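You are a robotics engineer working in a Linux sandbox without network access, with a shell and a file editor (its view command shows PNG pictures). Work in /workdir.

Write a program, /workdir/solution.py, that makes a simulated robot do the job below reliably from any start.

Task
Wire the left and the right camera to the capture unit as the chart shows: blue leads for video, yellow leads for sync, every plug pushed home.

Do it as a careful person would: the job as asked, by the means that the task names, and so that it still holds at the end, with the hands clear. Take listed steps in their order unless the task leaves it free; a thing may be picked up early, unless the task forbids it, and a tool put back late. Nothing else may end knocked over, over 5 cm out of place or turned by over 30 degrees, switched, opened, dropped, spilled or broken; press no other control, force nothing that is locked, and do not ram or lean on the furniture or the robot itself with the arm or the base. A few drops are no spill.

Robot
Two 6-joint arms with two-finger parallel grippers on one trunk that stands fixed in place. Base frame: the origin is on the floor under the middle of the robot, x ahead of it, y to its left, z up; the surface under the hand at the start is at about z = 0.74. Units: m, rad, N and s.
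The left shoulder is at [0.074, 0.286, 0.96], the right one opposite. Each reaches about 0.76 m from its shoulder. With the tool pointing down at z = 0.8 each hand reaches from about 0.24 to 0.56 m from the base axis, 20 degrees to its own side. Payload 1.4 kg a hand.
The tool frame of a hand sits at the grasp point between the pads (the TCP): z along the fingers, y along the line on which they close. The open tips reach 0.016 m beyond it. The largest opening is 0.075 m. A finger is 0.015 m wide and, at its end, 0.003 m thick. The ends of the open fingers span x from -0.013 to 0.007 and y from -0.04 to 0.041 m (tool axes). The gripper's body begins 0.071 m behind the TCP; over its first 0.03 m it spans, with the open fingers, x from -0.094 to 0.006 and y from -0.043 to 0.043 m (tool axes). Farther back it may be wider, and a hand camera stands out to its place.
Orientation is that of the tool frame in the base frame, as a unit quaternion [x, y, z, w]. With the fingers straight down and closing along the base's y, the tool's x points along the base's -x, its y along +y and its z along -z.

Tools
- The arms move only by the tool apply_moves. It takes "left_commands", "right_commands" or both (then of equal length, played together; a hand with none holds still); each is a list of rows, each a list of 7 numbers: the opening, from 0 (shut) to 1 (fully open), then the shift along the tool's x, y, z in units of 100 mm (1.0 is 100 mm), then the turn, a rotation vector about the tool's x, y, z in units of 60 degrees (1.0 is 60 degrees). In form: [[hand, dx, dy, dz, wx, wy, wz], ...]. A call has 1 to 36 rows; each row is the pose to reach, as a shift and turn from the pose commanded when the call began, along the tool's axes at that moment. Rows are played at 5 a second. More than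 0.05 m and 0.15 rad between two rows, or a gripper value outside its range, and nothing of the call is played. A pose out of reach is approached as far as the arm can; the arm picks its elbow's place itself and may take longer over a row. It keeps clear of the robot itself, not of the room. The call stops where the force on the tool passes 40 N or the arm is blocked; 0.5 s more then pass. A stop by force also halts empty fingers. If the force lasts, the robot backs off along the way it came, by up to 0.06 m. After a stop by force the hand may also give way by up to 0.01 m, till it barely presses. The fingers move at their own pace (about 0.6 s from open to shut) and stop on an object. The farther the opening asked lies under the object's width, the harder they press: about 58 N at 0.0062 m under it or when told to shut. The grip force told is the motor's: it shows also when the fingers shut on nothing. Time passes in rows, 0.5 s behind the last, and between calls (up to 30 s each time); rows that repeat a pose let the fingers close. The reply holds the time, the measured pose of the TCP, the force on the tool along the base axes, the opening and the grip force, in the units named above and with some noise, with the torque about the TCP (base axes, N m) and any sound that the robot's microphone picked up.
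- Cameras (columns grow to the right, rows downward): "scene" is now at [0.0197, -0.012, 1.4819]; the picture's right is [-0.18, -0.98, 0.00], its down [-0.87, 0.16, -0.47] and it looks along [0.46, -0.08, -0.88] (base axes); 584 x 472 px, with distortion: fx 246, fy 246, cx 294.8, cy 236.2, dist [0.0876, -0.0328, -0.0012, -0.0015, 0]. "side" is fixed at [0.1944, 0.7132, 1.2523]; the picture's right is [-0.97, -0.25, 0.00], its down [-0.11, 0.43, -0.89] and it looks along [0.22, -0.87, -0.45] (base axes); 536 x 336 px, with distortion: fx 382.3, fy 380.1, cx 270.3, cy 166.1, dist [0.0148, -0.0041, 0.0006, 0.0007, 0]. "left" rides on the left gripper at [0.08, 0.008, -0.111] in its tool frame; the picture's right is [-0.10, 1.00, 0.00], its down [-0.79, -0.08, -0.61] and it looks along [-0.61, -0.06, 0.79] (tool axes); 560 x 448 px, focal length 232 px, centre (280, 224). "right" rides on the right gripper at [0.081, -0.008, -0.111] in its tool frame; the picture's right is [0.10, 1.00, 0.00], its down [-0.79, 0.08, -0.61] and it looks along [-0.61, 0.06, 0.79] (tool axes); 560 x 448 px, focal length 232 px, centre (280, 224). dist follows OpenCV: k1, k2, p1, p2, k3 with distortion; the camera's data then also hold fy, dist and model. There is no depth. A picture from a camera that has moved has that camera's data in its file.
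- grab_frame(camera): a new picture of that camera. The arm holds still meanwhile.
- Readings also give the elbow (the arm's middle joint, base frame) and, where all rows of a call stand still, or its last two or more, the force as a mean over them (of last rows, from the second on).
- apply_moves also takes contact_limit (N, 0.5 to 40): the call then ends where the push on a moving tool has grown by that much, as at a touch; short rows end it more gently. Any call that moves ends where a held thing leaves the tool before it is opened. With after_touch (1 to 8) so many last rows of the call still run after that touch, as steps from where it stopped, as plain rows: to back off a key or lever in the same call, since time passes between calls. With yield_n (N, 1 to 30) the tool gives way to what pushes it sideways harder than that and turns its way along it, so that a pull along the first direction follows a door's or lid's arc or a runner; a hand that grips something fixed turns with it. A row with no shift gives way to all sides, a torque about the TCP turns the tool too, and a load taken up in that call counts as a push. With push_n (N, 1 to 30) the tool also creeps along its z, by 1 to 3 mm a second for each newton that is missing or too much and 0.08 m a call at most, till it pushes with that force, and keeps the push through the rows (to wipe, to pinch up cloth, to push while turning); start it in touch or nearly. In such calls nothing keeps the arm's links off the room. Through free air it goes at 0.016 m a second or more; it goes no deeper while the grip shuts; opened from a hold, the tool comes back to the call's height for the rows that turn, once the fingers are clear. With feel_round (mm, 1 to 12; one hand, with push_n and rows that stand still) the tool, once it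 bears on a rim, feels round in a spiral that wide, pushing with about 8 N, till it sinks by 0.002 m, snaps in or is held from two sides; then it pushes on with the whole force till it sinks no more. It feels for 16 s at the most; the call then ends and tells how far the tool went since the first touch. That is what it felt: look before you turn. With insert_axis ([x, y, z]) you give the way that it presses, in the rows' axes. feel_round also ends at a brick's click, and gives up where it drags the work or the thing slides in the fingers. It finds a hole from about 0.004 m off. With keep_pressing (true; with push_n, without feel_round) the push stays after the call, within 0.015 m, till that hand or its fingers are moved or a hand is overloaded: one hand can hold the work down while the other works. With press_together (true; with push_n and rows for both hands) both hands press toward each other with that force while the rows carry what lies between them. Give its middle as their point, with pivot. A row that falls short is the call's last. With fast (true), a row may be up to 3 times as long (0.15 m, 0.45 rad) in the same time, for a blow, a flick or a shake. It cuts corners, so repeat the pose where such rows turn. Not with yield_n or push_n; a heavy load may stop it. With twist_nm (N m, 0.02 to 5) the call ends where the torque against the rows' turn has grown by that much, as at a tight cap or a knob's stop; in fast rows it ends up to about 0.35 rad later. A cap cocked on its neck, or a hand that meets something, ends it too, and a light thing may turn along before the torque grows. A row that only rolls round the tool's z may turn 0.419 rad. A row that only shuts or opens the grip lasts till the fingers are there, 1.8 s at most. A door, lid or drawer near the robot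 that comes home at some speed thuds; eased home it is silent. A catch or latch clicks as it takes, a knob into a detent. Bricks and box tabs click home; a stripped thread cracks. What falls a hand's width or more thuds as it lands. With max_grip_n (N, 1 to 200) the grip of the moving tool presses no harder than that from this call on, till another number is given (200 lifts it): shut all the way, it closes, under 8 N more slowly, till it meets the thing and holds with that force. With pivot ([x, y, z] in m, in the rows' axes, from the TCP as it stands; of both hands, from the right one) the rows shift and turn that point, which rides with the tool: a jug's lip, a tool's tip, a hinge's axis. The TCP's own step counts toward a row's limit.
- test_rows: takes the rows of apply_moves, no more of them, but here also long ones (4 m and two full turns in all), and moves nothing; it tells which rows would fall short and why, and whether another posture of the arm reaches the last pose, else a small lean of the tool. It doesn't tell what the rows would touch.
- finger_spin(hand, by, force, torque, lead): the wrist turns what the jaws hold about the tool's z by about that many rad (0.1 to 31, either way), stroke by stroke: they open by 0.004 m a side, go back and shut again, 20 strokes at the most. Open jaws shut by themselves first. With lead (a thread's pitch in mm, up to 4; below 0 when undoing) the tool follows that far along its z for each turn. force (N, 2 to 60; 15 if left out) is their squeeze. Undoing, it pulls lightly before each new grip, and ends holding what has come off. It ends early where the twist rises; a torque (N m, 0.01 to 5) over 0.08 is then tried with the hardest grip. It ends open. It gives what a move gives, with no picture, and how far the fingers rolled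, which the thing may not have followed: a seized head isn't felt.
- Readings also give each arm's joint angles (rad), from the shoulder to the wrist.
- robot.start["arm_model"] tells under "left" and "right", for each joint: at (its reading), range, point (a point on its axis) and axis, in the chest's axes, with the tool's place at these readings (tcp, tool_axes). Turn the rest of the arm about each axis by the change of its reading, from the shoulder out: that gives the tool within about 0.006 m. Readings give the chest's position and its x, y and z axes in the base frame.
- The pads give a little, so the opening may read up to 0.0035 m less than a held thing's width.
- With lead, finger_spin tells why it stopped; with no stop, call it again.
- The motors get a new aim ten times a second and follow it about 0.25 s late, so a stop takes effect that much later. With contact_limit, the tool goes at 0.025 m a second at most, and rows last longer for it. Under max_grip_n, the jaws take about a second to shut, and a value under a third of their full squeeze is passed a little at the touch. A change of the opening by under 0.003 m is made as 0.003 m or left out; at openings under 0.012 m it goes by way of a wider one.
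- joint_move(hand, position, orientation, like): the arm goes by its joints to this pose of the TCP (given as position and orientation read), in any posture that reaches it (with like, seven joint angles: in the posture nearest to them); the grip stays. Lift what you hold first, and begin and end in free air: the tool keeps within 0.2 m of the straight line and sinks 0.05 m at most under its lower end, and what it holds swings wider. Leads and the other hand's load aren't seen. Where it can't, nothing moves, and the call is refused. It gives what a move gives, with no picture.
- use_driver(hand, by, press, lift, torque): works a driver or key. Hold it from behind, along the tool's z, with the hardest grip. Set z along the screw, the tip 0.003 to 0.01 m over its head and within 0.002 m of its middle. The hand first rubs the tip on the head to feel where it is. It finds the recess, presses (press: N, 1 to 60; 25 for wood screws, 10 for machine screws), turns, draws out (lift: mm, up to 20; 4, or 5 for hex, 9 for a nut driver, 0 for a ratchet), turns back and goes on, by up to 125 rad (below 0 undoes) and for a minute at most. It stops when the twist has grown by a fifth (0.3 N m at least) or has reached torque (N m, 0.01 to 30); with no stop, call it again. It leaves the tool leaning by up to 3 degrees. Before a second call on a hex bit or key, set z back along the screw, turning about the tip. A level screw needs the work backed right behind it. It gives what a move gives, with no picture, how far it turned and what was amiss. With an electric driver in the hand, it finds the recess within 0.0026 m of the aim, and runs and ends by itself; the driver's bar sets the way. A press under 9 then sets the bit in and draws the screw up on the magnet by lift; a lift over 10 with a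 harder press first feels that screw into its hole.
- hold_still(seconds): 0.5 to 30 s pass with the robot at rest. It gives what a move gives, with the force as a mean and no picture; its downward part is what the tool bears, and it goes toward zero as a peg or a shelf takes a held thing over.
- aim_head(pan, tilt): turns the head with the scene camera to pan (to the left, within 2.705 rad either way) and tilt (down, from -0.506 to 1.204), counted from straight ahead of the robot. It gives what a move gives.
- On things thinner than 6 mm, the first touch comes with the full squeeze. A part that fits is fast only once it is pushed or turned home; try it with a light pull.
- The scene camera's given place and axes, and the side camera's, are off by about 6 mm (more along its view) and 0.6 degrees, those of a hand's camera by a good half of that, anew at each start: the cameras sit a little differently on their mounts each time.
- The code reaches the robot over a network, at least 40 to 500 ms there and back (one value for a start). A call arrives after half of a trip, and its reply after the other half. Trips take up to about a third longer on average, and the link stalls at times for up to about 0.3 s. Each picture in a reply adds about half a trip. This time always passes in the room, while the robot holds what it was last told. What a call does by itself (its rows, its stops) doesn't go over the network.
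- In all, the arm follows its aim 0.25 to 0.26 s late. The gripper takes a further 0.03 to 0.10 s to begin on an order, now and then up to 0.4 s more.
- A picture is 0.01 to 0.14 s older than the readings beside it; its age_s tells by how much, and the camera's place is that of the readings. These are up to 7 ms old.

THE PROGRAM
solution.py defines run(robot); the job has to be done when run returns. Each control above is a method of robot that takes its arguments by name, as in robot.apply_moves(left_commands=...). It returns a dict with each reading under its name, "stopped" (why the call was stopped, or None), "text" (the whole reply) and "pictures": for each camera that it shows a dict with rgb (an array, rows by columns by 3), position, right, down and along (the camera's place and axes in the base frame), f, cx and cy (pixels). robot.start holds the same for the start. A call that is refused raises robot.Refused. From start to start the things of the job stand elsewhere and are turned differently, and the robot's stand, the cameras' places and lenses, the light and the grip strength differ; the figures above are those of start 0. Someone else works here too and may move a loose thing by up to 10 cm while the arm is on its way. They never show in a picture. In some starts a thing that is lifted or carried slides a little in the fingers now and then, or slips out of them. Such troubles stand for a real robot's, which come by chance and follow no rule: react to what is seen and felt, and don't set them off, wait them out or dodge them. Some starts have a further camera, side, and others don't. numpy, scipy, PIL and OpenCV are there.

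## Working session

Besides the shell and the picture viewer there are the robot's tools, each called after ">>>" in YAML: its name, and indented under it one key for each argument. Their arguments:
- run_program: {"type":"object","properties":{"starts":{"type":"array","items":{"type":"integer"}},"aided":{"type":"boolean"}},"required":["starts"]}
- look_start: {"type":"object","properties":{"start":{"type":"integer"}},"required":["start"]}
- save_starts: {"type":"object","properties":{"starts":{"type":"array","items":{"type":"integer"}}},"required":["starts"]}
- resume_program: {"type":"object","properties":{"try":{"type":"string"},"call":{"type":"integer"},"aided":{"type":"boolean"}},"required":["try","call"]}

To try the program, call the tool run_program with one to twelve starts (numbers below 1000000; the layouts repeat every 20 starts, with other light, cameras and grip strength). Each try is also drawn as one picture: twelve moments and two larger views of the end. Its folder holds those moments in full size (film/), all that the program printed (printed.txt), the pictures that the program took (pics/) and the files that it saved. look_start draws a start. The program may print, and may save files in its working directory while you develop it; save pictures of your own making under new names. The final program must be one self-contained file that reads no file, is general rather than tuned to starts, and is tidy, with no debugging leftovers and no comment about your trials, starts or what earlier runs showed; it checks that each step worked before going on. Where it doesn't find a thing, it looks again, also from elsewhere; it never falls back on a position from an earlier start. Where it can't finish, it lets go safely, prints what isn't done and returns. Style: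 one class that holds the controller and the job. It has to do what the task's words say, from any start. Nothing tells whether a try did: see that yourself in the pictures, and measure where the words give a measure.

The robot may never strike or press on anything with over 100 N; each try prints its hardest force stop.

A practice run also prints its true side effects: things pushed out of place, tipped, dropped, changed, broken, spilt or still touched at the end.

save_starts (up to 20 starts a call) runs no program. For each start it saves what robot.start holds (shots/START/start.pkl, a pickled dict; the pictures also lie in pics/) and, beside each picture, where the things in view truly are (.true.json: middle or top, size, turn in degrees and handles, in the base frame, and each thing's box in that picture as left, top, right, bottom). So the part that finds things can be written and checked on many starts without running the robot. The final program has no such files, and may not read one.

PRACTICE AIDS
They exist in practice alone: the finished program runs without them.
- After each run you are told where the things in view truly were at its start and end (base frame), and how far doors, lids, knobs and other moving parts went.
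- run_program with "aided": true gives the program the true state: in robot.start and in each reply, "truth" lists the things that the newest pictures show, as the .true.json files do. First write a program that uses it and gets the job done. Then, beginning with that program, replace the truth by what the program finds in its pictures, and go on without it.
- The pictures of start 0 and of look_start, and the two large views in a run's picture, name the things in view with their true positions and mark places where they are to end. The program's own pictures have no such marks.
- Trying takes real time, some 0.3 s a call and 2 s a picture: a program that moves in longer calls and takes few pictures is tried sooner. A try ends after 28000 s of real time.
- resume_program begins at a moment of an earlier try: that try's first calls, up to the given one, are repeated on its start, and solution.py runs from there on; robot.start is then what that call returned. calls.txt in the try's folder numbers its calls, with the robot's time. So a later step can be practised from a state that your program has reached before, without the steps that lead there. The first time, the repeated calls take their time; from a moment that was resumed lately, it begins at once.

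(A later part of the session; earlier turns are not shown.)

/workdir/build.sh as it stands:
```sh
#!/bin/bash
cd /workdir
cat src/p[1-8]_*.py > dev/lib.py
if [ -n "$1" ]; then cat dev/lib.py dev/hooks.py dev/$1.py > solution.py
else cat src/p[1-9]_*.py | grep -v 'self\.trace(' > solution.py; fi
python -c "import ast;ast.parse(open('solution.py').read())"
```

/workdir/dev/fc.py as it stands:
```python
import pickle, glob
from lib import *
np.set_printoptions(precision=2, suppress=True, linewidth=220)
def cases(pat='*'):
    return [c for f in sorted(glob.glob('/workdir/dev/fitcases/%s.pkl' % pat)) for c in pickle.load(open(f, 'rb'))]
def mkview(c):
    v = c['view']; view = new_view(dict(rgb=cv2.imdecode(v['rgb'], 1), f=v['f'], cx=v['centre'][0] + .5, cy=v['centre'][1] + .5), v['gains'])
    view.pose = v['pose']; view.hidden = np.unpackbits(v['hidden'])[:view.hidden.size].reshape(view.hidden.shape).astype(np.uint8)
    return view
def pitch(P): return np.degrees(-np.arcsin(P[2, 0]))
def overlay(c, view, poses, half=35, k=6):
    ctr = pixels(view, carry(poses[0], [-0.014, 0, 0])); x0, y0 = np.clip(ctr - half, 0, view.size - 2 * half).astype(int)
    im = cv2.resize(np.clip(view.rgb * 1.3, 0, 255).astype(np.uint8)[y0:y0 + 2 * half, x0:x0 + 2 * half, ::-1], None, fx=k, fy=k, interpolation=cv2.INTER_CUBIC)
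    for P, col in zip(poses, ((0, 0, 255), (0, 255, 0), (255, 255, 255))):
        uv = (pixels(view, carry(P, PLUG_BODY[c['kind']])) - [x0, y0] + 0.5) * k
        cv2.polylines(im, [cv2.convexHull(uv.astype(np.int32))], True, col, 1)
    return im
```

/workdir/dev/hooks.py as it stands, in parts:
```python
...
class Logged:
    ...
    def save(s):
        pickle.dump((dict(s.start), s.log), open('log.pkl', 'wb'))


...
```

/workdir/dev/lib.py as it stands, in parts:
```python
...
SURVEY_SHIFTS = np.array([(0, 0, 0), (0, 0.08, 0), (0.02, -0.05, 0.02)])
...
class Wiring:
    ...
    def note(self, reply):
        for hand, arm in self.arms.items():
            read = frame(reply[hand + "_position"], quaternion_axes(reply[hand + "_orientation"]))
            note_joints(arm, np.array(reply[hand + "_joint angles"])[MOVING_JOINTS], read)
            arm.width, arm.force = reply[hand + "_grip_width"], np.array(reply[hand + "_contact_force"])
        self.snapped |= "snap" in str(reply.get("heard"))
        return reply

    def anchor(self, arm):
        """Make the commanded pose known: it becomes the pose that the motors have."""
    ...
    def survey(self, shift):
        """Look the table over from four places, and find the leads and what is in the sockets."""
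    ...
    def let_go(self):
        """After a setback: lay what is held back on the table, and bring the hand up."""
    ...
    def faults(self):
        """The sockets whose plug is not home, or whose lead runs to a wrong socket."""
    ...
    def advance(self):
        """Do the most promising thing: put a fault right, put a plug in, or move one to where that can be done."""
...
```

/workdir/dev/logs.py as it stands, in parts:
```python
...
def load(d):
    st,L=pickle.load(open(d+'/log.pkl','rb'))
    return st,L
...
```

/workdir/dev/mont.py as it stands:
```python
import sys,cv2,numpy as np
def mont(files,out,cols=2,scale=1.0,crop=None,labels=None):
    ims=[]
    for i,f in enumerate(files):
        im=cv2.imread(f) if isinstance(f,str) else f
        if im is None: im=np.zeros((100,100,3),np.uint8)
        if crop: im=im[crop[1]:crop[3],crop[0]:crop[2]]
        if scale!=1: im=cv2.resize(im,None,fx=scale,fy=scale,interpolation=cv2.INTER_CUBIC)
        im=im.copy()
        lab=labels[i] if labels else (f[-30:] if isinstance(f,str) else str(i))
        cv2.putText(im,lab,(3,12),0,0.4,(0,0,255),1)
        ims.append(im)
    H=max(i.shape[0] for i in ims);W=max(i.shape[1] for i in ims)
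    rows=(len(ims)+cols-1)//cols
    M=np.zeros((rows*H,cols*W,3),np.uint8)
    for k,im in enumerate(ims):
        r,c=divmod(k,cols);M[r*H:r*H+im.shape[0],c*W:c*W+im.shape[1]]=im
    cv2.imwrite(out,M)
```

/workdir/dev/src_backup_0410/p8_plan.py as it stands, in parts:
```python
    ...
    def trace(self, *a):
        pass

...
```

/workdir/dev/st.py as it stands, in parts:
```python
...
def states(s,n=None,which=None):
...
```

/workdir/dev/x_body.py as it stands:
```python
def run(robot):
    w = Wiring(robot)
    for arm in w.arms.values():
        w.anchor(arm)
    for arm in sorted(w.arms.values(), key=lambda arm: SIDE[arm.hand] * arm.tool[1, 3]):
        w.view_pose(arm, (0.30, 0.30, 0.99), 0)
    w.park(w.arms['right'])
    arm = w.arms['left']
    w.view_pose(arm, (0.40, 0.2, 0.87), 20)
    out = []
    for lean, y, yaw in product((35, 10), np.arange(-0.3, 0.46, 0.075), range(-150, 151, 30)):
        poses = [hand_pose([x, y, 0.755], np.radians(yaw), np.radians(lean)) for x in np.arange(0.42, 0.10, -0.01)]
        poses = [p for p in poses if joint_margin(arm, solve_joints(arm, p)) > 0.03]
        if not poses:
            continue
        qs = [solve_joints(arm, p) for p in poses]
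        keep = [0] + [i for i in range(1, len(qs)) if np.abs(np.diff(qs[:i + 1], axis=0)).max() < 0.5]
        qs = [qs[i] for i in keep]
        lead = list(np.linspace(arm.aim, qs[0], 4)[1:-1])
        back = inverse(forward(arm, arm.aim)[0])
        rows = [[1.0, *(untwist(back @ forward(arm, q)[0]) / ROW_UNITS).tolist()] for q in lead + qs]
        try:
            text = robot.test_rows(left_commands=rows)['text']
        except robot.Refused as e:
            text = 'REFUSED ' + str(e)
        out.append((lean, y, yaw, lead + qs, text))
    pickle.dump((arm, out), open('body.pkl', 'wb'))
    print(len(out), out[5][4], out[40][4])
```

View /workdir/view/a.png

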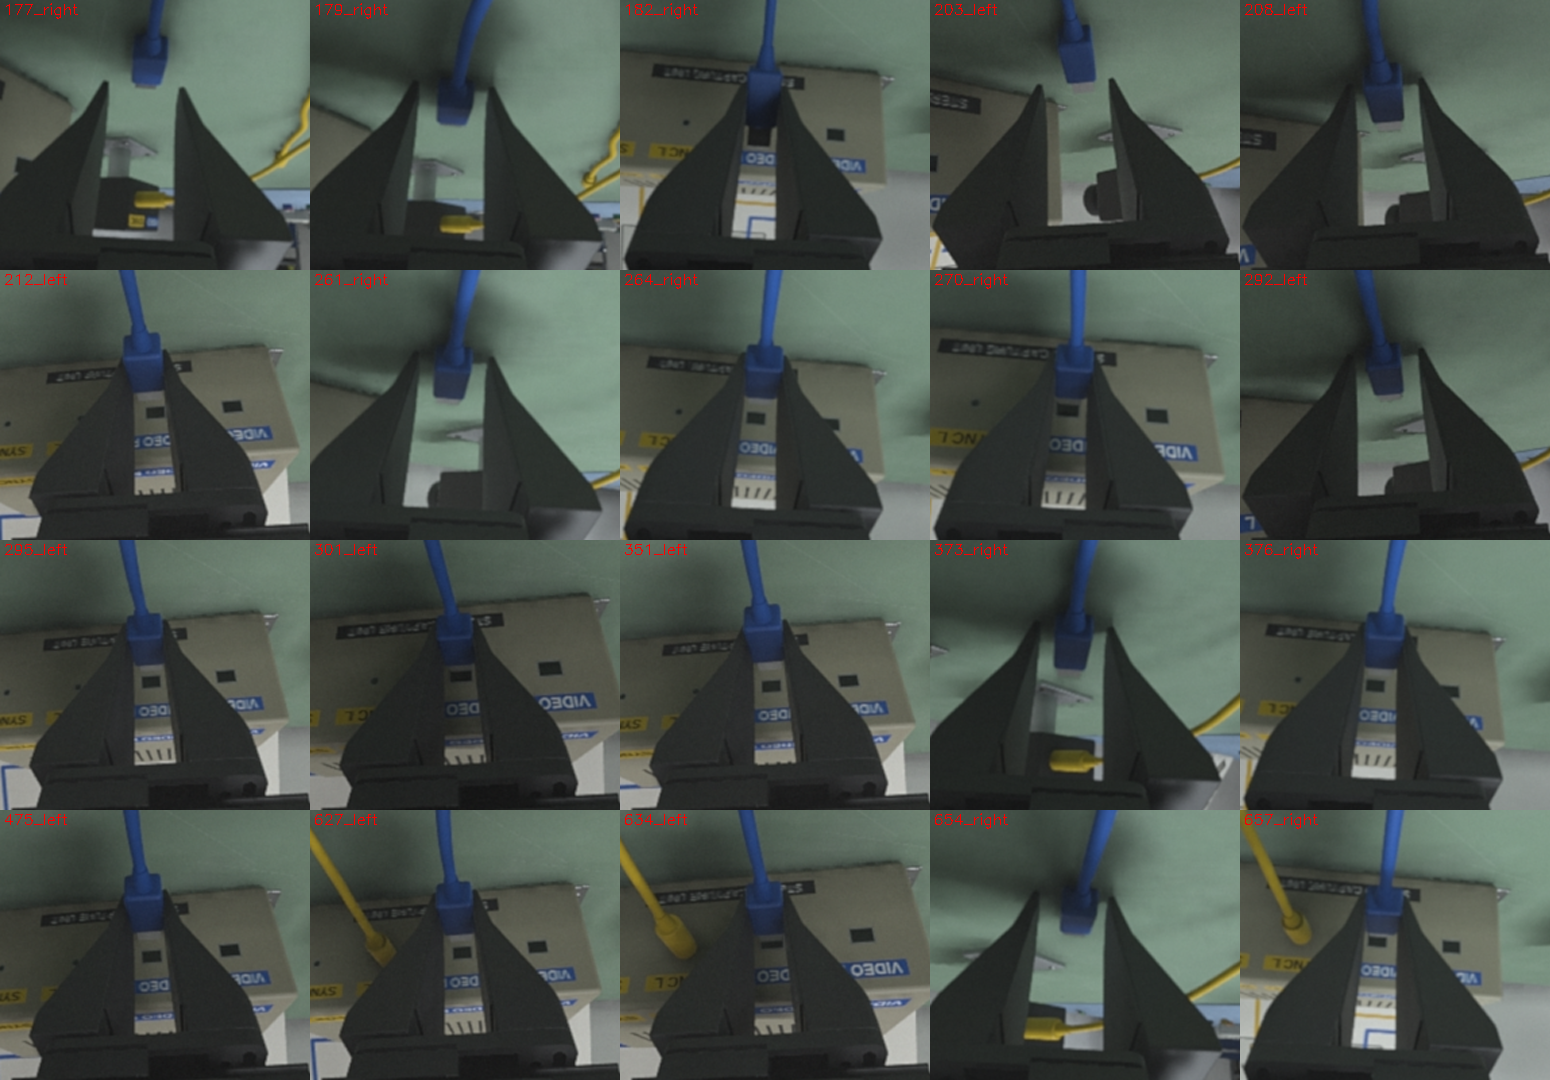

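```bash
cd /workdir && python - <<'E'
import glob,os
calls=[l.split() for l in open('runs/045_start5011/calls.txt')]
g=[c for c in calls if c[3]=='grab_frame']
p=[os.path.basename(f) for f in sorted(glob.glob('runs/045_start5011/pics/*.png')) if not os.path.basename(f).startswith('000')]
print(len(g),len(p))
for c,n in zip(g,p):
    if 135<int(n[:3])<215: print(c,n)
E
sed -n 160,192p runs/045_start5011/calls.txt | tr '\n' ';'; ./build.sh x_job; grep -n "LEAN\|USUAL_HOLD" src/*.py | head -30; grep -n "def grip_pose" -A16 src/*.py; grep -n "def hand_room" -A14 src/*.py;  grep -n "def fit_lying_plug" -A22 src/*.py; grep -n "def squared_hold" -A10 src/*.py; grep -n "def plug_spot" -A8 src/*.py
```

```text
242 242
['115', '252.7', 's', 'grab_frame'] 141_left.png
['117', '256.1', 's', 'grab_frame'] 144_left.png
['119', '260.1', 's', 'grab_frame'] 146_right.png
['121', '263.7', 's', 'grab_frame'] 148_right.png
['125', '283.3', 's', 'grab_frame'] 153_right.png
['136', '303.8', 's', 'grab_frame'] 165_right.png
['138', '307.4', 's', 'grab_frame'] 167_right.png
['140', '311.5', 's', 'grab_frame'] 170_left.png
['142', '314.9', 's', 'grab_frame'] 172_left.png
['146', '335.6', 's', 'grab_frame'] 177_right.png
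['148', '338.9', 's', 'grab_frame'] 179_right.png
['151', '345.3', 's', 'grab_frame'] 182_right.png
['159', '362.7', 's', 'grab_frame'] 191_right.png
['161', '366.4', 's', 'grab_frame'] 194_right.png
['163', '370.5', 's', 'grab_frame'] 196_left.png
['165', '373.9', 's', 'grab_frame'] 198_left.png
['169', '394.5', 's', 'grab_frame'] 203_left.png
['171', '398.3', 's', 'grab_frame'] 205_left.png
['174', '404.7', 's', 'grab_frame'] 208_left.png
['177', '411.1', 's', 'grab_frame'] 212_left.png
160 366.3 s apply_moves;161 366.4 s grab_frame;162 370.4 s apply_moves;163 370.5 s grab_frame;164 373.9 s apply_moves;165 373.9 s grab_frame;166 387.1 s apply_moves;167 392.0 s apply_moves;168 394.4 s apply_moves;169 394.5 s grab_frame;170 398.2 s apply_moves;171 398.3 s grab_frame;172 400.4 s apply_moves;173 404.6 s apply_moves;174 404.7 s grab_frame;175 406.4 s apply_moves;176 411.0 s apply_moves;177 411.1 s grab_frame;178 413.1 s apply_moves;179 417.4 s apply_moves;180 419.6 s apply_moves;181 420.4 s apply_moves;182 421.8 s apply_moves;183 423.8 s apply_moves;184 427.8 s apply_moves;185 427.9 s grab_frame;186 431.2 s apply_moves;187 431.3 s grab_frame;188 435.3 s apply_moves;189 435.4 s grab_frame;190 439.0 s apply_moves;191 439.1 s grab_frame;192 454.4 s apply_moves;src/p5_grips.py:7:LEAN = 35                 # at this lean the fingers' front edge stands about upright
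src/p5_grips.py:8:PLUG_IN_STYLES = [(turn, LEAN, 0) for turn in (0, 10, -10, 20, -20)]
src/p5_grips.py:9:CARRY_STYLES = list(product((0, 180, 15, -15, 165, -165), (LEAN, 10), (0, 10, -10, 18, -18)))
src/p5_grips.py:38:def grip_pose(spot, style=(0, LEAN, 0), opening=0.0):
src/p5_grips.py:45:USUAL_HOLD = inverse(grip_pose(plug_spot(np.eye(4)))) @ frame(Z * (TABLE + PLUG_HEIGHT))
src/p7_handling.py:69:            style = (grip.style[0], LEAN, tilt)
src/p7_handling.py:182:        slid = untwist(inverse(USUAL_HOLD) @ self.grip.held)
src/p7_handling.py:257:        pose = self.socket_pose(socket) @ frame(-X * self.depths[socket]) @ inverse(USUAL_HOLD)
src/p7_handling.py:258:        grip = Record(arm=arm, kind=socket[2], pose=pose, opening=0.027, held=USUAL_HOLD)
src/p8_plan.py:12:            self.reaches(arm, mouth @ frame(X * depth) @ inverse(USUAL_HOLD), 0.005) for depth in (-0.06, 0.005))]
src/p8_plan.py:77:                    cost=cost + 0.5 * slant + 0.05 * (abs(turn) > 90) + 0.05 * (lean != LEAN)
src/p8_plan.py:88:    def better_spots(self, lead, end, arms, style=(0, LEAN, 0), straightness=0.75):
src/p5_grips.py:38:def grip_pose(spot, style=(0, LEAN, 0), opening=0.0):
src/p5_grips.py-39-    """The hand astride a spot, with its lower fingertip on the table."""
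src/p5_grips.py-40-    turn, lean, tilt = np.radians(style)
src/p5_grips.py-41-    return (spot @ level_pose(Z * abs(np.sin(tilt)) * (opening / 2 + 0.003), turn) @ frame(0, rotation(X * tilt))
src/p5_grips.py-42-            @ hand_pose(-X * 0.006, 0, lean) @ frame(-FINGER_TIP))
src/p5_grips.py-43-
src/p5_grips.py-44-
src/p5_grips.py-45-USUAL_HOLD = inverse(grip_pose(plug_spot(np.eye(4)))) @ frame(Z * (TABLE + PLUG_HEIGHT))
src/p5_grips.py-46-
src/p5_grips.py-47-
src/p5_grips.py-48-def squared_hold(held):
src/p5_grips.py-49-    """A plug's pose in the tool's frame once the flat pads have centred it and turned it parallel to them."""
src/p5_grips.py-50-    along = held[:3, 0] * [1, 0, 1] / np.linalg.norm(held[[0, 2], 0])
src/p5_grips.py-51-    return frame(carry(held, -X * 0.019) * [1, 0, 1] + 0.019 * along, np.column_stack([along, Y, np.cross(along, Y)]))
src/p5_grips.py-52-
src/p5_grips.py-53-
src/p5_grips.py-54-def hand_points(opening):
src/p8_plan.py:14:    def hand_room(self, pose, opening):
src/p8_plan.py-15-        """How far the hand is from the rig and from the plugs in it, at this pose and above it."""
src/p8_plan.py-16-        points = carry(inverse(self.rig) @ pose, hand_points(opening))[:, None]
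src/p8_plan.py-17-        boxes = np.array(RIG_BOXES + [socket_place(*socket) + [[-0.045, -0.008, 0], [0, 0.008, 0.007]]
src/p8_plan.py-18-                                      for socket in self.depths])
src/p8_plan.py-19-        outside = np.maximum(np.maximum(boxes[:, 0] - Z - points, points - boxes[:, 1]), 0)
src/p8_plan.py-20-        return np.linalg.norm(outside, axis=2).min()
src/p8_plan.py-21-
src/p8_plan.py-22-    def fits(self, arm, pose, opening, spare=0.0):
src/p8_plan.py-23-        """Whether the hand can come down to this pose."""
src/p8_plan.py-24-        return (self.hand_room(pose, opening) > 0.006 + spare
src/p8_plan.py-25-                and all(self.reaches(arm, shifted(pose, up), spare) for up in (0, HOVER + Z * 0.01)))
src/p8_plan.py-26-
src/p8_plan.py-27-    def clutter(self, lead):
src/p8_plan.py-28-        return np.vstack([np.zeros((0, 3))] + [lead_points(other) for other in self.leads if other is not lead])
src/p3_leads.py:132:def fit_lying_plug(view, kind, plug, doubt, reaches):
src/p3_leads.py-133-    """Fit a plug that lies about here, within doubt. Its cable may lift its rear, or twist it onto an edge."""
src/p3_leads.py-134-    steps = [frame(doubt * np.array([x, y, 0])) for x, y in product((0, -1.5, 1.5), (0, -1.2, 1.2))]
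src/p3_leads.py-135-    leeway = [doubt, doubt, 0.0005 + 0.1 * doubt], [2, 2, 1000 * doubt + 1], reaches
src/p3_leads.py-136-    fit = fit_plug(view, kind, [plug @ step for step in steps], *leeway)
src/p3_leads.py-137-    if fit.share > 0.85:
src/p3_leads.py-138-        return fit
src/p3_leads.py-139-    attitudes = [frame(0, rotation(Y * dip)) for dip in (0, 0.25)]
src/p3_leads.py-140-    attitudes += [frame(Z * 0.003, rotation(X * roll)) for roll in (-0.8, 0.8) if kind == VIDEO]
src/p3_leads.py-141-    flat = level_pose(plug[:3, 3], heading(plug))
src/p3_leads.py-142-    other = fit_plug(view, kind, [flat @ step @ attitude for step, attitude in product(steps, attitudes)], *leeway)
src/p3_leads.py-143-    return other if other.share > 0.8 and other.score > 1.25 * fit.score else fit
src/p5_grips.py:48:def squared_hold(held):
src/p5_grips.py-49-    """A plug's pose in the tool's frame once the flat pads have centred it and turned it parallel to them."""
src/p5_grips.py-50-    along = held[:3, 0] * [1, 0, 1] / np.linalg.norm(held[[0, 2], 0])
src/p5_grips.py-51-    return frame(carry(held, -X * 0.019) * [1, 0, 1] + 0.019 * along, np.column_stack([along, Y, np.cross(along, Y)]))
src/p5_grips.py-52-
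src/p5_grips.py-53-
src/p5_grips.py-54-def hand_points(opening):
src/p5_grips.py-55-    """Points on the outside of the fingers, the gripper's body and the camera, in the tool's frame."""
src/p5_grips.py-56-    fingers = [(x, side * (opening / 2 + np.interp(-z, -FINGER_BACK[:, 2], FINGER_BACK[:, 1])), z)
src/p5_grips.py-57-               for z in np.linspace(0.016, -0.062, 14) for side in (1, -1)
src/p5_grips.py-58-               for x in np.linspace(np.polyval(FRONT_SLANT, z), 0.006, 8)]
src/p5_grips.py:29:def plug_spot(plug):
src/p5_grips.py-30-    return level_pose([*carry(plug, -X * 0.015)[:2], TABLE], heading(plug))
src/p5_grips.py-31-
src/p5_grips.py-32-
src/p5_grips.py-33-def cable_spot(path, index):
src/p5_grips.py-34-    along = path[index - 1] - path[index + 1]
src/p5_grips.py-35-    return level_pose([*path[index, :2], TABLE], np.arctan2(along[1], along[0]))
src/p5_grips.py-36-
src/p5_grips.py-37-
```

>>> resume_program:
  try: "045_start5011"
  call: 165
  aided: true

```text
start 5011: the program crashed; ended at 374 s after 0 calls; force stops 0; side effects: none; picture: runs/047_start5011/film.png
truly, at the start (base frame, m): video lead middle [0.233, -0.178, 0.743]; video plug middle [0.223, 0.07, 0.747], turned 2.0 degrees; video plug middle [0.244, -0.426, 0.747], turned -178.0 degrees; sync lead middle [0.393, -0.031, 0.743]; sync plug middle [0.418, 0.228, 0.747], turned 1.0 degrees; sync plug middle [0.369, -0.292, 0.747], turned 175.0 degrees; video lead middle [0.426, -0.183, 0.743]; video plug middle [0.477, 0.059, 0.747], turned -8.0 degrees; video plug middle [0.362, -0.421, 0.747], turned 169.0 degrees; sync lead middle [0.391, -0.036, 0.745]; sync plug middle [0.357, 0.222, 0.747], turned 3.0 degrees; sync plug middle [0.438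, -0.293, 0.748], turned -171.0 degrees
truly, at the end (base frame, m): video lead middle [0.233, -0.178, 0.743]; video plug middle [0.223, 0.07, 0.747], turned 2.0 degrees; video plug middle [0.244, -0.426, 0.747], turned -178.0 degrees; sync lead middle [0.333, -0.039, 0.756]; sync plug middle [0.473, 0.112, 0.8], turned -89.0 degrees; sync plug middle [0.357, -0.276, 0.747], turned -153.0 degrees; video lead middle [0.34, -0.218, 0.758]; video plug middle [0.416, -0.032, 0.751], turned -46.0 degrees; video plug middle [0.472, -0.332, 0.8], turned -90.0 degrees; sync lead middle [0.301, -0.059, 0.745]; sync plug middle [0.356, 0.183, 0.747], turned -27.0 degrees; sync plug middle [0.39, -0.28, 0.748], turned -131.0 degrees
seated 0 surveys 0
Traceback (most recent call last):
  File "solution.py", line 1674, in run
    w.work()
    ~~~~~~^^
  File "solution.py", line 1573, in work
    arm.gains = colour_gains(self.view_in(arm, self.robot.start))
                             ~~~~~~~~~~~~^^^^^^^^^^^^^^^^^^^^^^^
  File "solution.py", line 1016, in view_in
    view = new_view(reply["pictures"][arm.hand], arm.gains)
                    ~~~~~~~~~~~~~~~~~^^^^^^^^^^
KeyError: 'right'
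```

```bash
cd /workdir && cat src/p8_plan.py | sed -n 28,330p; ls dev/x_*
```

```text
        return np.vstack([np.zeros((0, 3))] + [lead_points(other) for other in self.leads if other is not lead])

    def wishes(self, lead):
        """The loose plugs of a lead, each with a cost and a socket that it may go to."""
        loose = sorted((end for end in lead.ends if not end.socket), key=lambda end: end.pose[1, 3])
        for end in lead.ends:
            if end.socket:
                return [(-0.7, other, partner(end.socket)) for other in loose if partner(end.socket) not in self.depths]
        # The leads nearest to the rig go first, since the loops of the wired ones cover that place.
        # Going to the unit first gathers a lead's slack into a bow, which may leave the table's near edge.
        middle, wishes = carry(inverse(self.rig), lead.path).mean(0), []
        bowing = np.interp(lead.path[:, 0].min(), [0.24, 0.33], [2.5, 0.7])
        for hand in HANDS:
            if all(socket[1:] != (hand, lead.kind) for socket in self.depths):
                inner, outer = loose[::SIDE[hand]]
                cost = -8 * middle[0] - 2 * SIDE[hand] * middle[1]
                wishes += [(cost, outer, ("camera", hand, lead.kind)),
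                           (cost + bowing, inner, ("unit", hand, lead.kind))]
        return wishes

    def grips(self, lead, end, socket):
        """All grips that bring a plug nearer to its socket, each with a cost; they may yet be out of reach.

        A direct grip plugs it in. The others, on the plug or so many strides along its cable, move it on the table.
        """
        path, clutter, plugging = path_from(lead, end), self.clutter(lead), self.arms_for(socket)
        pairing_matters = sum(other[2] == lead.kind for other in self.depths) in (1, 2)
        unsure = pairing_matters * np.interp(lead.lead_by, [0, 10], [1.5, 0])
        sorts = [(False, index, CARRY_STYLES, 1.0 + 0.01 * index + 0.3 * (index > 7) + 40 * (path[index, 2] - TABLE))
                 for index in range(3, len(path) - 12, 2)]
        if end.doubt is not None:
            sorts += [(True, 0, PLUG_IN_STYLES, unsure), (False, 0, CARRY_STYLES, 0.7)]
        for direct, index, styles, cost in sorts:
            spot = cable_spot(path, index) if index else plug_spot(end.pose)
            width = 2 * CABLE_RADIUS if index else GRIPPED_WIDTH[lead.kind]
            gap = side_room(spot, clutter) - width / 2
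            if gap < 0.0075 and (direct or index):
                continue
            cost += np.interp(gap, [-0.003, 0, 0.007, 0.011, 0.015], [0.9, 0.45, 0.3, 0.1, 0])
            alike = [other for other in self.tried if (other.direct, other.index > 0) == (direct, index > 0)]
            near = [other for other in alike if np.linalg.norm(other.spot[:3, 3] - spot[:3, 3]) < 0.015]
            cost += 0.15 * sum(other.socket == socket for other in alike) + 0.2 * len(near)
            for style, arm in product(styles, plugging if direct else self.arms.values()):
                turn, lean, tilt = style
                slant = abs(np.sin(np.radians(turn)))
                play = np.clip(gap - 0.007 - 0.007 * slant, 0.004, 0.005 if tilt else 0.008)
                yield Record(
                    lead=lead, kind=lead.kind, end=end, socket=socket, direct=direct, index=index, spot=spot,
                    arm=arm, style=style, opening=width + 0.014 * slant + 2 * play,
                    cost=cost + 0.5 * slant + 0.05 * (abs(turn) > 90) + 0.05 * (lean != LEAN)
                    + (0.03 if index else 0.012) * abs(tilt) + 0.6 * max(0, -SIDE[arm.hand] * spot[1, 3])
                    + 0.15 * sum((other.style, other.arm.hand) == (style, arm.hand) for other in near))

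    def slack_left(self, lead, end, index, place):
        """How much cable is left over if this point of it is brought to a place."""
        path = path_from(lead, end)
        if not any(other.socket for other in lead.ends):
            return 1.0
        return (len(path) - 6 - index) * STRIDE - np.linalg.norm(place[:2] - path[-6, :2])

    def better_spots(self, lead, end, arms, style=(0, LEAN, 0), straightness=0.75):
        """Free spots nearby at which one of these arms could take a plug with ease, the best first."""
        spot, clutter = plug_spot(end.pose), self.clutter(lead)
        trunk, steps, ranked = path_from(lead, end)[22], np.arange(-0.2, 0.21, 0.02), []
        for x, y, turn in product(steps, steps, np.radians(np.arange(-75, 76, 15))):
            goal = spot @ level_pose((x, y, 0), turn)
            chord, effort = goal[:2, 3] - trunk[:2], np.linalg.norm([x, y, 0.08 * turn]) + max(-x, 0)
            if (effort > 0.03 and chord @ goal[:2, 0] > straightness * np.linalg.norm(chord)
                    and abs(goal[1, 3]) < 0.45 and 0.26 < goal[0, 3] < self.rig[0, 3] - 0.06
                    and self.slack_left(lead, end, 0, goal[:3, 3]) > 0.02):
                room = side_room(goal, clutter, 0.03, 0.025)
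                if room > 0.018:
                    ranked.append((effort - 5 * min(room, 0.04), goal))
        goals = (goal for _, goal in sorted(ranked, key=lambda pair: pair[0])[:600]
                 if any(self.fits(arm, grip_pose(goal, style, 0.03), 0.03, 0.008) for arm in arms))
        return list(islice(goals, 60))

    def pulls(self, grip):
        """Shifts of a grip on the cable that would draw its plug into the open, the best first."""
        path, clutter, ranked = path_from(grip.lead, grip.end), self.clutter(grip.lead), []
        for count, angle in product((7, 10, 13, 16, 20, 25), np.radians([0, 30, -30, 60, -60, 85, -85])):
            way = -(grip.spot @ level_pose(0, angle))[:3, 0] * STRIDE
            track = np.vstack([path[:grip.index], path[grip.index] + np.outer(np.arange(count + 2), way)])
            plug, place = cable_spot(track, count) @ frame(X * (BODY_LENGTH - 0.015)), track[grip.index + count]
            room = min(side_room(plug, clutter) - 0.015, self.hand_room(grip_pose(plug), 0.03), 0.02)
            if room > 0 and place[0] > 0.25 and self.slack_left(grip.lead, grip.end, grip.index, place) > 0.02:
                ranked.append((0.0005 * count - room - 0.1 * min(self.rig[0, 3] - place[0], 0.12)
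                               - 0.3 * min(plug[0, 3], 0.28), count * way))
        return [shift for _, shift in sorted(ranked, key=lambda pair: pair[0])]

    def faults(self):
        """The sockets whose plug is not home, or whose lead runs to a wrong socket."""
        faults = [socket for socket, depth in self.depths.items() if depth > 0.0022]
        for lead in self.leads:
            sockets = sorted((end.socket for end in lead.ends if end.socket), reverse=True)
            if sockets and partner(sockets[0]) not in sockets and (sockets[1:] or partner(sockets[0]) in self.depths):
                faults.append(sockets[0])
        return faults

    def proud_plugs(self):
        """The sockets whose plug stands out a little, and is worth another press."""
        return [socket for socket, depth in self.depths.items()
                if depth > 0.0005 and socket not in self.pressed and self.arms_for(socket)]

    def finished(self):
        return len(self.depths) == len(SOCKETS) and not self.faults() and not self.proud_plugs()

    def advance(self):
        """Do the most promising thing: put a fault right, put a plug in, or move one to where that can be done."""
        for socket in self.faults():
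            if self.arms_for(socket):
                self.trace('UNPLUG', socket)
                return self.unplug(socket)
        if len(self.depths) == len(SOCKETS) and self.proud_plugs():
            self.trace('PRESS', self.proud_plugs())
            return self.press_again(self.proud_plugs()[0])
        spots, options = {}, [(cost + grip.cost, grip) for lead in self.leads for cost, end, socket in self.wishes(lead)
                              for grip in self.grips(lead, end, socket)]
        for cost, grip in sorted(options, key=lambda option: option[0]):
            grip.pose = grip_pose(grip.spot, grip.style, grip.opening)
            if not self.fits(grip.arm, grip.pose, grip.opening):
                continue
            if grip.direct:
                self.tried.append(grip)
                self.trace('PLUG IN', round(cost, 2), grip.socket, grip.arm.hand, grip.style, grip.opening, grip.end.pose[:3, 3], np.degrees(heading(grip.end.pose)).round())
                return self.plug_in(grip, grip.socket)
            if grip.index > 7:
                goals = [shifted(grip.pose, shift) for shift in self.pulls(grip)]
            else:
                wish = (id(grip.end), grip.socket)
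                if wish not in spots:
                    spots[wish] = self.better_spots(grip.lead, grip.end, self.arms_for(grip.socket))
                goals = [spot @ inverse(plug_spot(grip.end.pose)) @ grip.pose for spot in spots[wish]]
            for goal in goals:
                if self.fits(grip.arm, goal, grip.opening, 0.003):
                    self.tried.append(grip)
                    self.trace('SHIFT', round(cost, 2), grip.socket, grip.arm.hand, grip.index, grip.style, grip.opening, grip.end.pose[:3, 3], np.degrees(heading(grip.end.pose)).round(), pose_gap(grip.pose, goal))
                    return self.shift(grip, goal)
        raise Setback("no plug can be taken as the leads lie")

    def work(self):
        self.note(self.robot.start)
        for arm in self.arms.values():
            arm.gains = colour_gains(self.view_in(arm, self.robot.start))
        ready, setbacks = False, 0
        for _ in range(ROUNDS):
            try:
                if not ready:
                    self.get_ready()
                    ready = True
                self.survey(SURVEY_SHIFTS[setbacks % len(SURVEY_SHIFTS)])
                if self.finished() or len(self.tried) >= PATIENCE:
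                    break
                self.advance()
                self.grip, setbacks = None, 0
            except (Setback, self.robot.Refused) as setback:
                print("Setback:", setback)
                self.trace('SETBACK', setback)
                setbacks += self.grip is None
                self.let_go()
                if setbacks >= FRESH_LOOKS:
                    break
        for arm in self.inner_first():
            with suppress(Setback, self.robot.Refused):
                self.park(arm)
        for socket in SOCKETS:
            if socket not in self.depths or socket in self.faults():
                print("Not done:", socket_name(socket), "is not wired as the chart shows")
dev/x_body.py
dev/x_end.py
dev/x_job.py
dev/x_lever.py
dev/x_pick.py
dev/x_push.py
dev/x_resume.py
dev/x_rock.py
dev/x_roll.py
dev/x_short.py
dev/x_survey.py
dev/x_tol.py
```

```bash
cd /workdir && cat dev/x_resume.py; ./build.sh x_resume
```

```text
def run(robot):
    d, k, rounds = RESUME
    robot = Logged(robot)
    S = pickle.load(open('/workdir/runs/%s/states.pkl' % d, 'rb'))[k]
    keep, robot.start = robot.start, pickle.load(open('/workdir/runs/%s/log.pkl' % d, 'rb'))[0]
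    w = Dev(robot); robot.start = keep
    w.out = open('trace.txt', 'w'); w.states = []
    w.rig, w.arms, w.depths, w.leads = S['rig'], S['arms'], S['depths'], S['leads']
    setbacks = 0
    try:
        for _ in range(rounds):
            try:
                w.survey(SURVEY_SHIFTS[setbacks % 3])
                if len(w.depths) == 8 and not w.faults(): break
                w.advance(); w.grip, setbacks = None, 0
            except Setback as e:
                print('Setback', e); w.trace('SETBACK', e); setbacks += w.grip is None; w.let_go()
    finally:
        robot.save(); w.out.close(); pickle.dump(w.states, open('states.pkl', 'wb'))
```

```bash
cd /workdir && cat > dev/x_fresh.py <<'E'


def run(robot):
    d, rounds = '046_start5011', 5
    robot = Logged(robot)
    S = pickle.load(open('/workdir/runs/%s/states.pkl' % d, 'rb'))[0]
    keep, robot.start = robot.start, pickle.load(open('/workdir/runs/%s/log.pkl' % d, 'rb'))[0]
    w = Dev(robot); robot.start = keep
    w.out = open('trace.txt', 'w'); w.states = []
    w.rig, w.arms = S['rig'], S['arms']
    w.note(keep)
    for arm in w.arms.values():
        arm.aim = arm.q.copy()
    setbacks = 0
    try:
        for _ in range(rounds):
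            try:
                w.survey(SURVEY_SHIFTS[setbacks % 3])
                if len(w.depths) == 8 and not w.faults(): break
                w.advance(); w.grip, setbacks = None, 0
            except Setback as e:
                print('Setback', e); w.trace('SETBACK', e); setbacks += w.grip is None; w.let_go()
    finally:
        robot.save(); w.out.close(); pickle.dump(w.states, open('states.pkl', 'wb'))
E
sed -n 1,140p src/p6*.py
```

```text
# ---------------------------------------------------------------- the job

TRAVEL_HEIGHT = TABLE + 0.135
ROW_UNITS = np.r_[[0.1] * 3, [np.pi / 3] * 3]
# Where a plug is aimed, across and up from the socket's middle, try after try.
SEARCH = np.array([(0, 0.5), (0, 0.5), (0, 0.5), (0, 2.3), (0, -1.3), (0, 0.5), (1.8, 0.5), (-1.8, 0.5)]) / 1000
# A plug that binds is rocked rather than forced: the force, and the degrees by which it is dipped and swung.
# Pulls stay light, since the soft arm springs back when the plug comes free.
PUSHES = [(20, 0, 0), (24, 0, 0), (26, 3, 0), (26, -4, 0), (28, 6, 0), (28, -8, 0), (28, 0, 2.5), (28, 0, -2.5),
          (33, 0, 0)]
PULLS = [(5, 2, 0), (8, 2, 0), (9, 5, 0), (9, -2, 0), (9, 8, 0), (9, -6, 0), (10, 2, 2.5), (10, 2, -2.5), (13, 2, 0)]
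# Shifts and tilts of a camera from which the rig is sought anew when it fits a picture badly.
NUDGES = [np.r_[0, 0, 0, tilt, 0] for tilt in product((0, -0.026, 0.026), repeat=2)] + [
    sign * 0.008 * way for sign in (1, -1) for way in np.eye(6)[:2]]
SURVEY_SHIFTS = np.array([(0, 0, 0), (0, 0.08, 0), (0.02, -0.05, 0.02)])
ROUNDS = 60
FRESH_LOOKS = 12          # looks in a row that lead to no grip
PATIENCE = 20             # grips in a row that bring no plug home; each one drags the leads about a little


class Setback(Exception):
    """A step did not work; the job goes on from a fresh look."""


class Wiring:
    """The controller of both arms and the job that they do."""

    def __init__(self, robot):
        self.robot = robot
        self.arms = {hand: new_arm(robot.start, hand) for hand in HANDS}
        self.rig = None
        self.leads = []
        self.depths = {}          # for each socket with a plug in it, how far that is from home
        self.tried = []           # the grips taken since a plug last went home
        self.pressed = []         # the sockets whose plug was pressed once more
        self.grip = None          # the grip in use
        self.snapped = False      # whether a plug was heard to snap home
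        self.stop = None          # why a move last fell short

    # ------------------------------------------------------------ moving

    def note(self, reply):
        for hand, arm in self.arms.items():
            read = frame(reply[hand + "_position"], quaternion_axes(reply[hand + "_orientation"]))
            note_joints(arm, np.array(reply[hand + "_joint angles"])[MOVING_JOINTS], read)
            arm.width, arm.force = reply[hand + "_grip_width"], np.array(reply[hand + "_contact_force"])
        self.snapped |= "snap" in str(reply.get("heard"))
        return reply

    def anchor(self, arm):
        """Make the commanded pose known: it becomes the pose that the motors have."""
        aim = np.clip(arm.q, arm.limits[:, 0] + 0.01, arm.limits[:, 1] - 0.01)
        pose = forward(arm, aim)[0]
        turn = rotation_vector(pose[:3, :3] @ rotation(Y * np.pi))
        angle = np.linalg.norm(turn)
        (x, y, z), w = turn * np.sinc(angle / 2 / np.pi) / 2, np.cos(angle / 2)
        arm.aim = aim
        with suppress(self.robot.Refused):
            self.note(self.robot.joint_move(hand=arm.hand, position=pose[:3, 3].tolist(), orientation=[-z, w, x, -y],
                                            like=np.insert(aim, 2, 0.0).tolist()))

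    def play(self, arm, aims, pace=0.04):
        """Send the motors' aim through these joint angles; tells whether it got to the end."""
        path = [arm.aim]
        for aim in aims:
            aim = np.clip(aim, arm.limits[:, 0] + 0.002, arm.limits[:, 1] - 0.002)
            speeds = np.array([forward(arm, q)[1] @ (aim - path[-1]) for q in np.linspace(path[-1], aim, 5)])
            rows = max(np.linalg.norm(speeds[:, :3], axis=1).max() / pace,
                       np.linalg.norm(speeds[:, 3:], axis=1).max() / 0.135)
            path += list(np.linspace(path[-1], aim, int(rows) + 2)[1:])
        path = path[1:]
        while path:
            back = inverse(forward(arm, arm.aim)[0])
            steps = [untwist(back @ forward(arm, q)[0]) for q in path[:36]]
            count = next((i for i, step in enumerate(steps) if np.linalg.norm(step[3:]) > 1.6), len(steps))
            rows = [[arm.opening, *(step / ROW_UNITS).tolist()] for step in steps[:count]]
            reply = self.note(self.robot.apply_moves(**{arm.hand + "_commands": rows}))
            if reply["stopped"] or "out of reach" in reply["text"] or np.abs(arm.q - path[count - 1]).max() > 0.25:
                self.stop = str(reply["stopped"] or "a pose is out of reach").split(";")[0]
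                for each in self.arms.values():     # a stop resets the commands of both arms
                    self.anchor(each)
                return False
            arm.aim, path = path[count - 1], path[count:]
        return True

    def aim_for(self, arm, q, way):
        """The aim that draws the links to q when they come there this way."""
        return q + np.where(way > 0, arm.trail[1] + BACKLASH, arm.trail[0] - BACKLASH)

    def joints_for(self, arm, pose, near=None):
        q = solve_joints(arm, pose, near)
        if joint_margin(arm, q) < 0:
            raise Setback(f"a pose is out of the {arm.hand} arm's reach")
        return q

    def follow(self, arm, path, pace=0.04, rest=3):
        """Draw the links through these joint angles; tells the way that each was last drawn."""
        aims, last, way = [arm.aim], arm.q - arm.slack, np.zeros(6)
        for q in path:
            moves = np.abs(q - last) > 0.0007
            way = np.where(moves, q - last, way)
            aims.append(np.where(moves, self.aim_for(arm, q, way), aims[-1]))
            last = np.where(moves, q, last)
        if self.play(arm, aims[1:] + aims[-1:] * rest, pace):
            return way
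        if np.abs(arm.q - path[-1]).max() > 0.06:
            raise Setback(f"the {arm.hand} arm's move fell short: {self.stop}")
        return np.zeros(6)

    def line(self, arm, pose, step=0.02):
        """Joint angles along the straight way from here to this pose."""
        start, path = true_tool(arm), [arm.q - arm.slack]
        gap = pose_gap(start, pose)
        count = max(np.linalg.norm(gap[:3]) / step, np.linalg.norm(gap[3:]) / 0.2)
        for part in np.linspace(0, 1, int(count) + 2)[1:]:
            between = frame(start[:3, 3] + part * gap[:3], rotation(part * gap[3:]) @ start[:3, :3])
            path.append(self.joints_for(arm, between, path[-1]))
        return path[1:]

    def glide(self, arm, pose):
        self.follow(arm, self.line(arm, pose), 0.025)

    def creep(self, arm, pose, step, learn=False):
        """One slow, even stroke: the sticky joints land better so than after small corrections."""
        before = arm.q
        way = self.follow(arm, self.line(arm, pose, step), 0.012)
        for row, sign in enumerate((-1, 1) if learn else ()):
            trail = sign * np.clip(sign * (arm.aim - arm.q), 0.1 * STICTION, STICTION + 0.015)
            drawn = (sign * way > 0) & (sign * (arm.q - before) > 0.008)
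            arm.trail[row] += 0.5 * drawn * (trail - arm.trail[row])

    def travel(self, arm, pose):
        """Go to a pose by way of a height that is clear of everything."""
        def raised(q):
            for height in TRAVEL_HEIGHT - np.array([0, 0.02, 0.04]):
                tool = shifted(true_tool(arm, q), X * max(0.0, -trunk_room(arm, q)))
                high = solve_joints(arm, shifted(tool, Z * max(0.0, height - tool[2, 3])), q)
                if joint_margin(arm, high) >= 0:
```

```bash
cd /workdir && python - <<'E'
s=open('dev/x_fresh.py').read()
s=s.replace("        arm.aim = arm.q.copy()\n","        w.anchor(arm)\n")
open('dev/x_fresh.py','w').write(s)
E
./build.sh x_fresh
```

```text
(no output)
```

>>> resume_program:
  try: "045_start5011"
  call: 165
  aided: true

```text
start 5011: the program ran to its end; ended at 686 s after 132 calls; force stops 0; side effects: none; picture: runs/048_start5011/film.png
truly, at the start (base frame, m): video lead middle [0.233, -0.178, 0.743]; video plug middle [0.223, 0.07, 0.747], turned 2.0 degrees; video plug middle [0.244, -0.426, 0.747], turned -178.0 degrees; sync lead middle [0.393, -0.031, 0.743]; sync plug middle [0.418, 0.228, 0.747], turned 1.0 degrees; sync plug middle [0.369, -0.292, 0.747], turned 175.0 degrees; video lead middle [0.426, -0.183, 0.743]; video plug middle [0.477, 0.059, 0.747], turned -8.0 degrees; video plug middle [0.362, -0.421, 0.747], turned 169.0 degrees; sync lead middle [0.391, -0.036, 0.745]; sync plug middle [0.357, 0.222, 0.747], turned 3.0 degrees; sync plug middle [0.438, -0.293, 0.748], turned -171.0 degrees
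truly, at the end (base frame, m): video lead middle [0.233, -0.178, 0.743]; video plug middle [0.223, 0.07, 0.747], turned 2.0 degrees; video plug middle [0.244, -0.426, 0.747], turned -178.0 degrees; sync lead middle [0.335, -0.037, 0.756]; sync plug middle [0.473, 0.112, 0.8], turned -90.0 degrees; video lead middle [0.343, -0.192, 0.759]; video plug middle [0.4, 0.011, 0.75], turned -47.0 degrees; video plug middle [0.472, -0.332, 0.8], turned -90.0 degrees; sync lead middle [0.315, -0.08, 0.745]; sync plug middle [0.346, 0.171, 0.747], turned -19.0 degrees; sync plug middle [0.399, -0.313, 0.747], turned -146.0 degrees; wiring chart middle [0.736, -0.154, 0.873], turned -94.0 degrees
Setback the plug has slid in the fingers
Setback the plug has slid in the fingers
Setback the plug has slid in the fingers
Setback the plug has slid in the fingers
```

```bash
cd /workdir && cat runs/048_start5011/trace.txt | cut -c1-200; cat dev/t50.py | head -40; python - <<'E'
import pickle
s,log=pickle.load(open('runs/048_start5011/log.pkl','rb'))
for n,kw,r in log[:40]:
    if r.get('truth'):
        print([t for t in r['truth'] if 'plug' in str(t)][:2]); break
E
```

```text
10 SURVEY 0 0 c1 by69 pS | 0 c-42 by69 pp | 1 c36 by15 pS | 1 c3 by15 pp [-0.1 -0.5]
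10 PLUG IN -0.7 ('unit', 'right', 0) right (0, 35, 0) 0.0312 [435.4 -21.6 747. ] 48.0
14 hover 53 0.726 [  -1.7    1.     3.2   27.5 -143.3  -58.6]
15 touch 0.003 [ 0.3 -2.7  0.2 -0.   4.8  2.6] [-0.5 -3.3 10.2]
17 down 44 0.6377 [-10.7  -3.2   0.1]
19 touch 0.003 [ 0.3 -2.8  0.1 -2.8  2.5 -0.4] [-5.4 -5.1  5.6]
20 down 45 0.5921 [ 7.3 -0.4  0.1]
22 touch 0.003 [-0.5 -1.8 -0.1 -2.1  3.3 -0. ] [-0.1 -1.9  6.7]
23 down 40 0.5405 [-2.   0.6 -0.1]
24 shut 0.015
26 held 49 0.6533 [  -4.1    0.2    3.1    4.1 -278.9   -1.1] [0.]
27 SETBACK the plug has slid in the fingers
40 SURVEY 1 0 c-0 by77 pS | 0 c-42 by77 pp | 1 c3 by17 pp | 1 c17 by17 pS [-0.4 -0.4]
40 PLUG IN -0.33 ('unit', 'right', 0) left (0, 35, 0) 0.0312 [428.4 -22.6 747. ] 42.0
44 hover 62 0.8857 [ -4.4   0.4   0.7  16.2 -75.6 -25.1]
45 touch 0.003 [-0.2  1.5 -0.1 -0.5  4.8  5.9] [-0.8  2.   4.9]
46 down 51 0.7612 [-1.   2.2 -0.1]
47 shut 0.015
49 held 55 0.7857 [  -1.2   -0.3    2.1   -4.4 -232.    -1.2] [0.]
50 SETBACK the plug has slid in the fingers
63 SURVEY 2 0 c-2 by78 pS | 0 c-42 by78 pp | 1 c5 by17 pp | 1 c10 by17 pS [-0.3 -0.4]
63 SHIFT 0.0 ('unit', 'right', 0) right 0 (0, 35, 0) 0.0312 [423.3 -19.8 747. ] 36.0 [   3.1   30.3    0.    -0.    -0.  -261.8]
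67 hover 61 0.8841 [   3.2   -2.4    2.9   35.6 -125.9  -55.5]
68 touch 0.003 [-2.  -2.5  2.2 -5.3  2.7  8.8] [-6.8 -6.6  9.7]
70 down 46 0.6667 [-5.8 -1.2  2.2]
71 shut 0.015
85 SURVEY 3 0 c6 by80 pS | 0 c-42 by80 pp | 1 c3 by18 pp | 1 c27 by18 pS [-0.4 -0.6]
85 PLUG IN -0.4 ('unit', 'right', 0) left (0, 35, 0) 0.0312 [423.3  10.2 747. ] 36.0
89 hover 55 0.8462 [  3.1   0.6   3.3  -3.4 -63.3  31.6]
90 touch 0.003 [ -3.9  -0.8   2.9   2.1   1.7 -13.1] [-4.2  2.6  6.7]
91 down 59 0.8806 [-3.9  1.9  2.9]
92 shut 0.015
94 held 60 0.9091 [   1.5   -0.2    1.3    2.3 -172.2   -0.5] [3.2]
95 feel 0.008 [4.5] [-7.   6.2 -0.6]
96 feel 0.016 [5.1] [-8.6  6.6 -0.3]
97 face [4.3]
100 held 56 0.8235 [  -3.1    0.2    2.8    7.7 -144.6   -0.8] [0.]
101 SETBACK the plug has slid in the fingers
114 SURVEY 4 0 c19 by88 pS | 0 c-42 by88 pp | 1 c39 by27 pS | 1 c-22 by27 pp [-0.3 -0.4]
114 PLUG IN -0.05 ('unit', 'right', 0) right (0, 35, 0) 0.0312 [422.4  17.4 747. ] 42.0
118 hover 61 0.8714 [   1.9   -0.6    2.8   -4.  -101.2  -18.1]
119 touch 0.003 [-3.5 -2.3  2.  -5.6  8.4  8.5] [-2.  -4.1  8.8]
120 down 52 0.7761 [-7.6  0.3  1.9]
122 touch 0.003 [-1.7 -0.7  0.1  1.4  3.8  0.6] [-3.9 -2.7  2.8]
123 down 44 0.6027 [1.8 1.2 0.1]
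124 shut 0.015
126 held 63 0.863 [  -6.2    0.1    1.3   -4.5 -161.9    1.8] [0.]
127 SETBACK the plug has slid in the fingers
from fc import *
from mont import mont
ims=[];labs=[]
for c in cases('037_*'):
    if c['what']!='held': continue
    v=mkview(c); ims.append(overlay(c,v,[c['plug'],c['fit']],30,6)); labs.append('%d %d %.2f'%(c['c'],c['hits'],c['share']))
    t=c['truth']; print(c['c'],c['view']['gains'],t and (np.array(t['centre'])*1000,t['yaw'],t['tilt']),carry(c['plug'],-X*.0075)*1000,pitch(c['plug']),carry(c['fit'],-X*.0075)*1000,pitch(c['fit']))
mont(ims,'/workdir/view/a.png',4,1.0,labels=labs)
[{'name': 'video plug', 'centre': [0.223, 0.07, 0.747], 'size': [0.016, 0.014, 0.051], 'yaw': 2.0, 'tilt': 90, 'foot_top_z': [0.74, 0.754]}, {'name': 'video plug', 'centre': [0.244, -0.426, 0.747], 'size': [0.016, 0.014, 0.051], 'yaw': -178.0, 'tilt': 90, 'foot_top_z': [0.74, 0.754]}]
```

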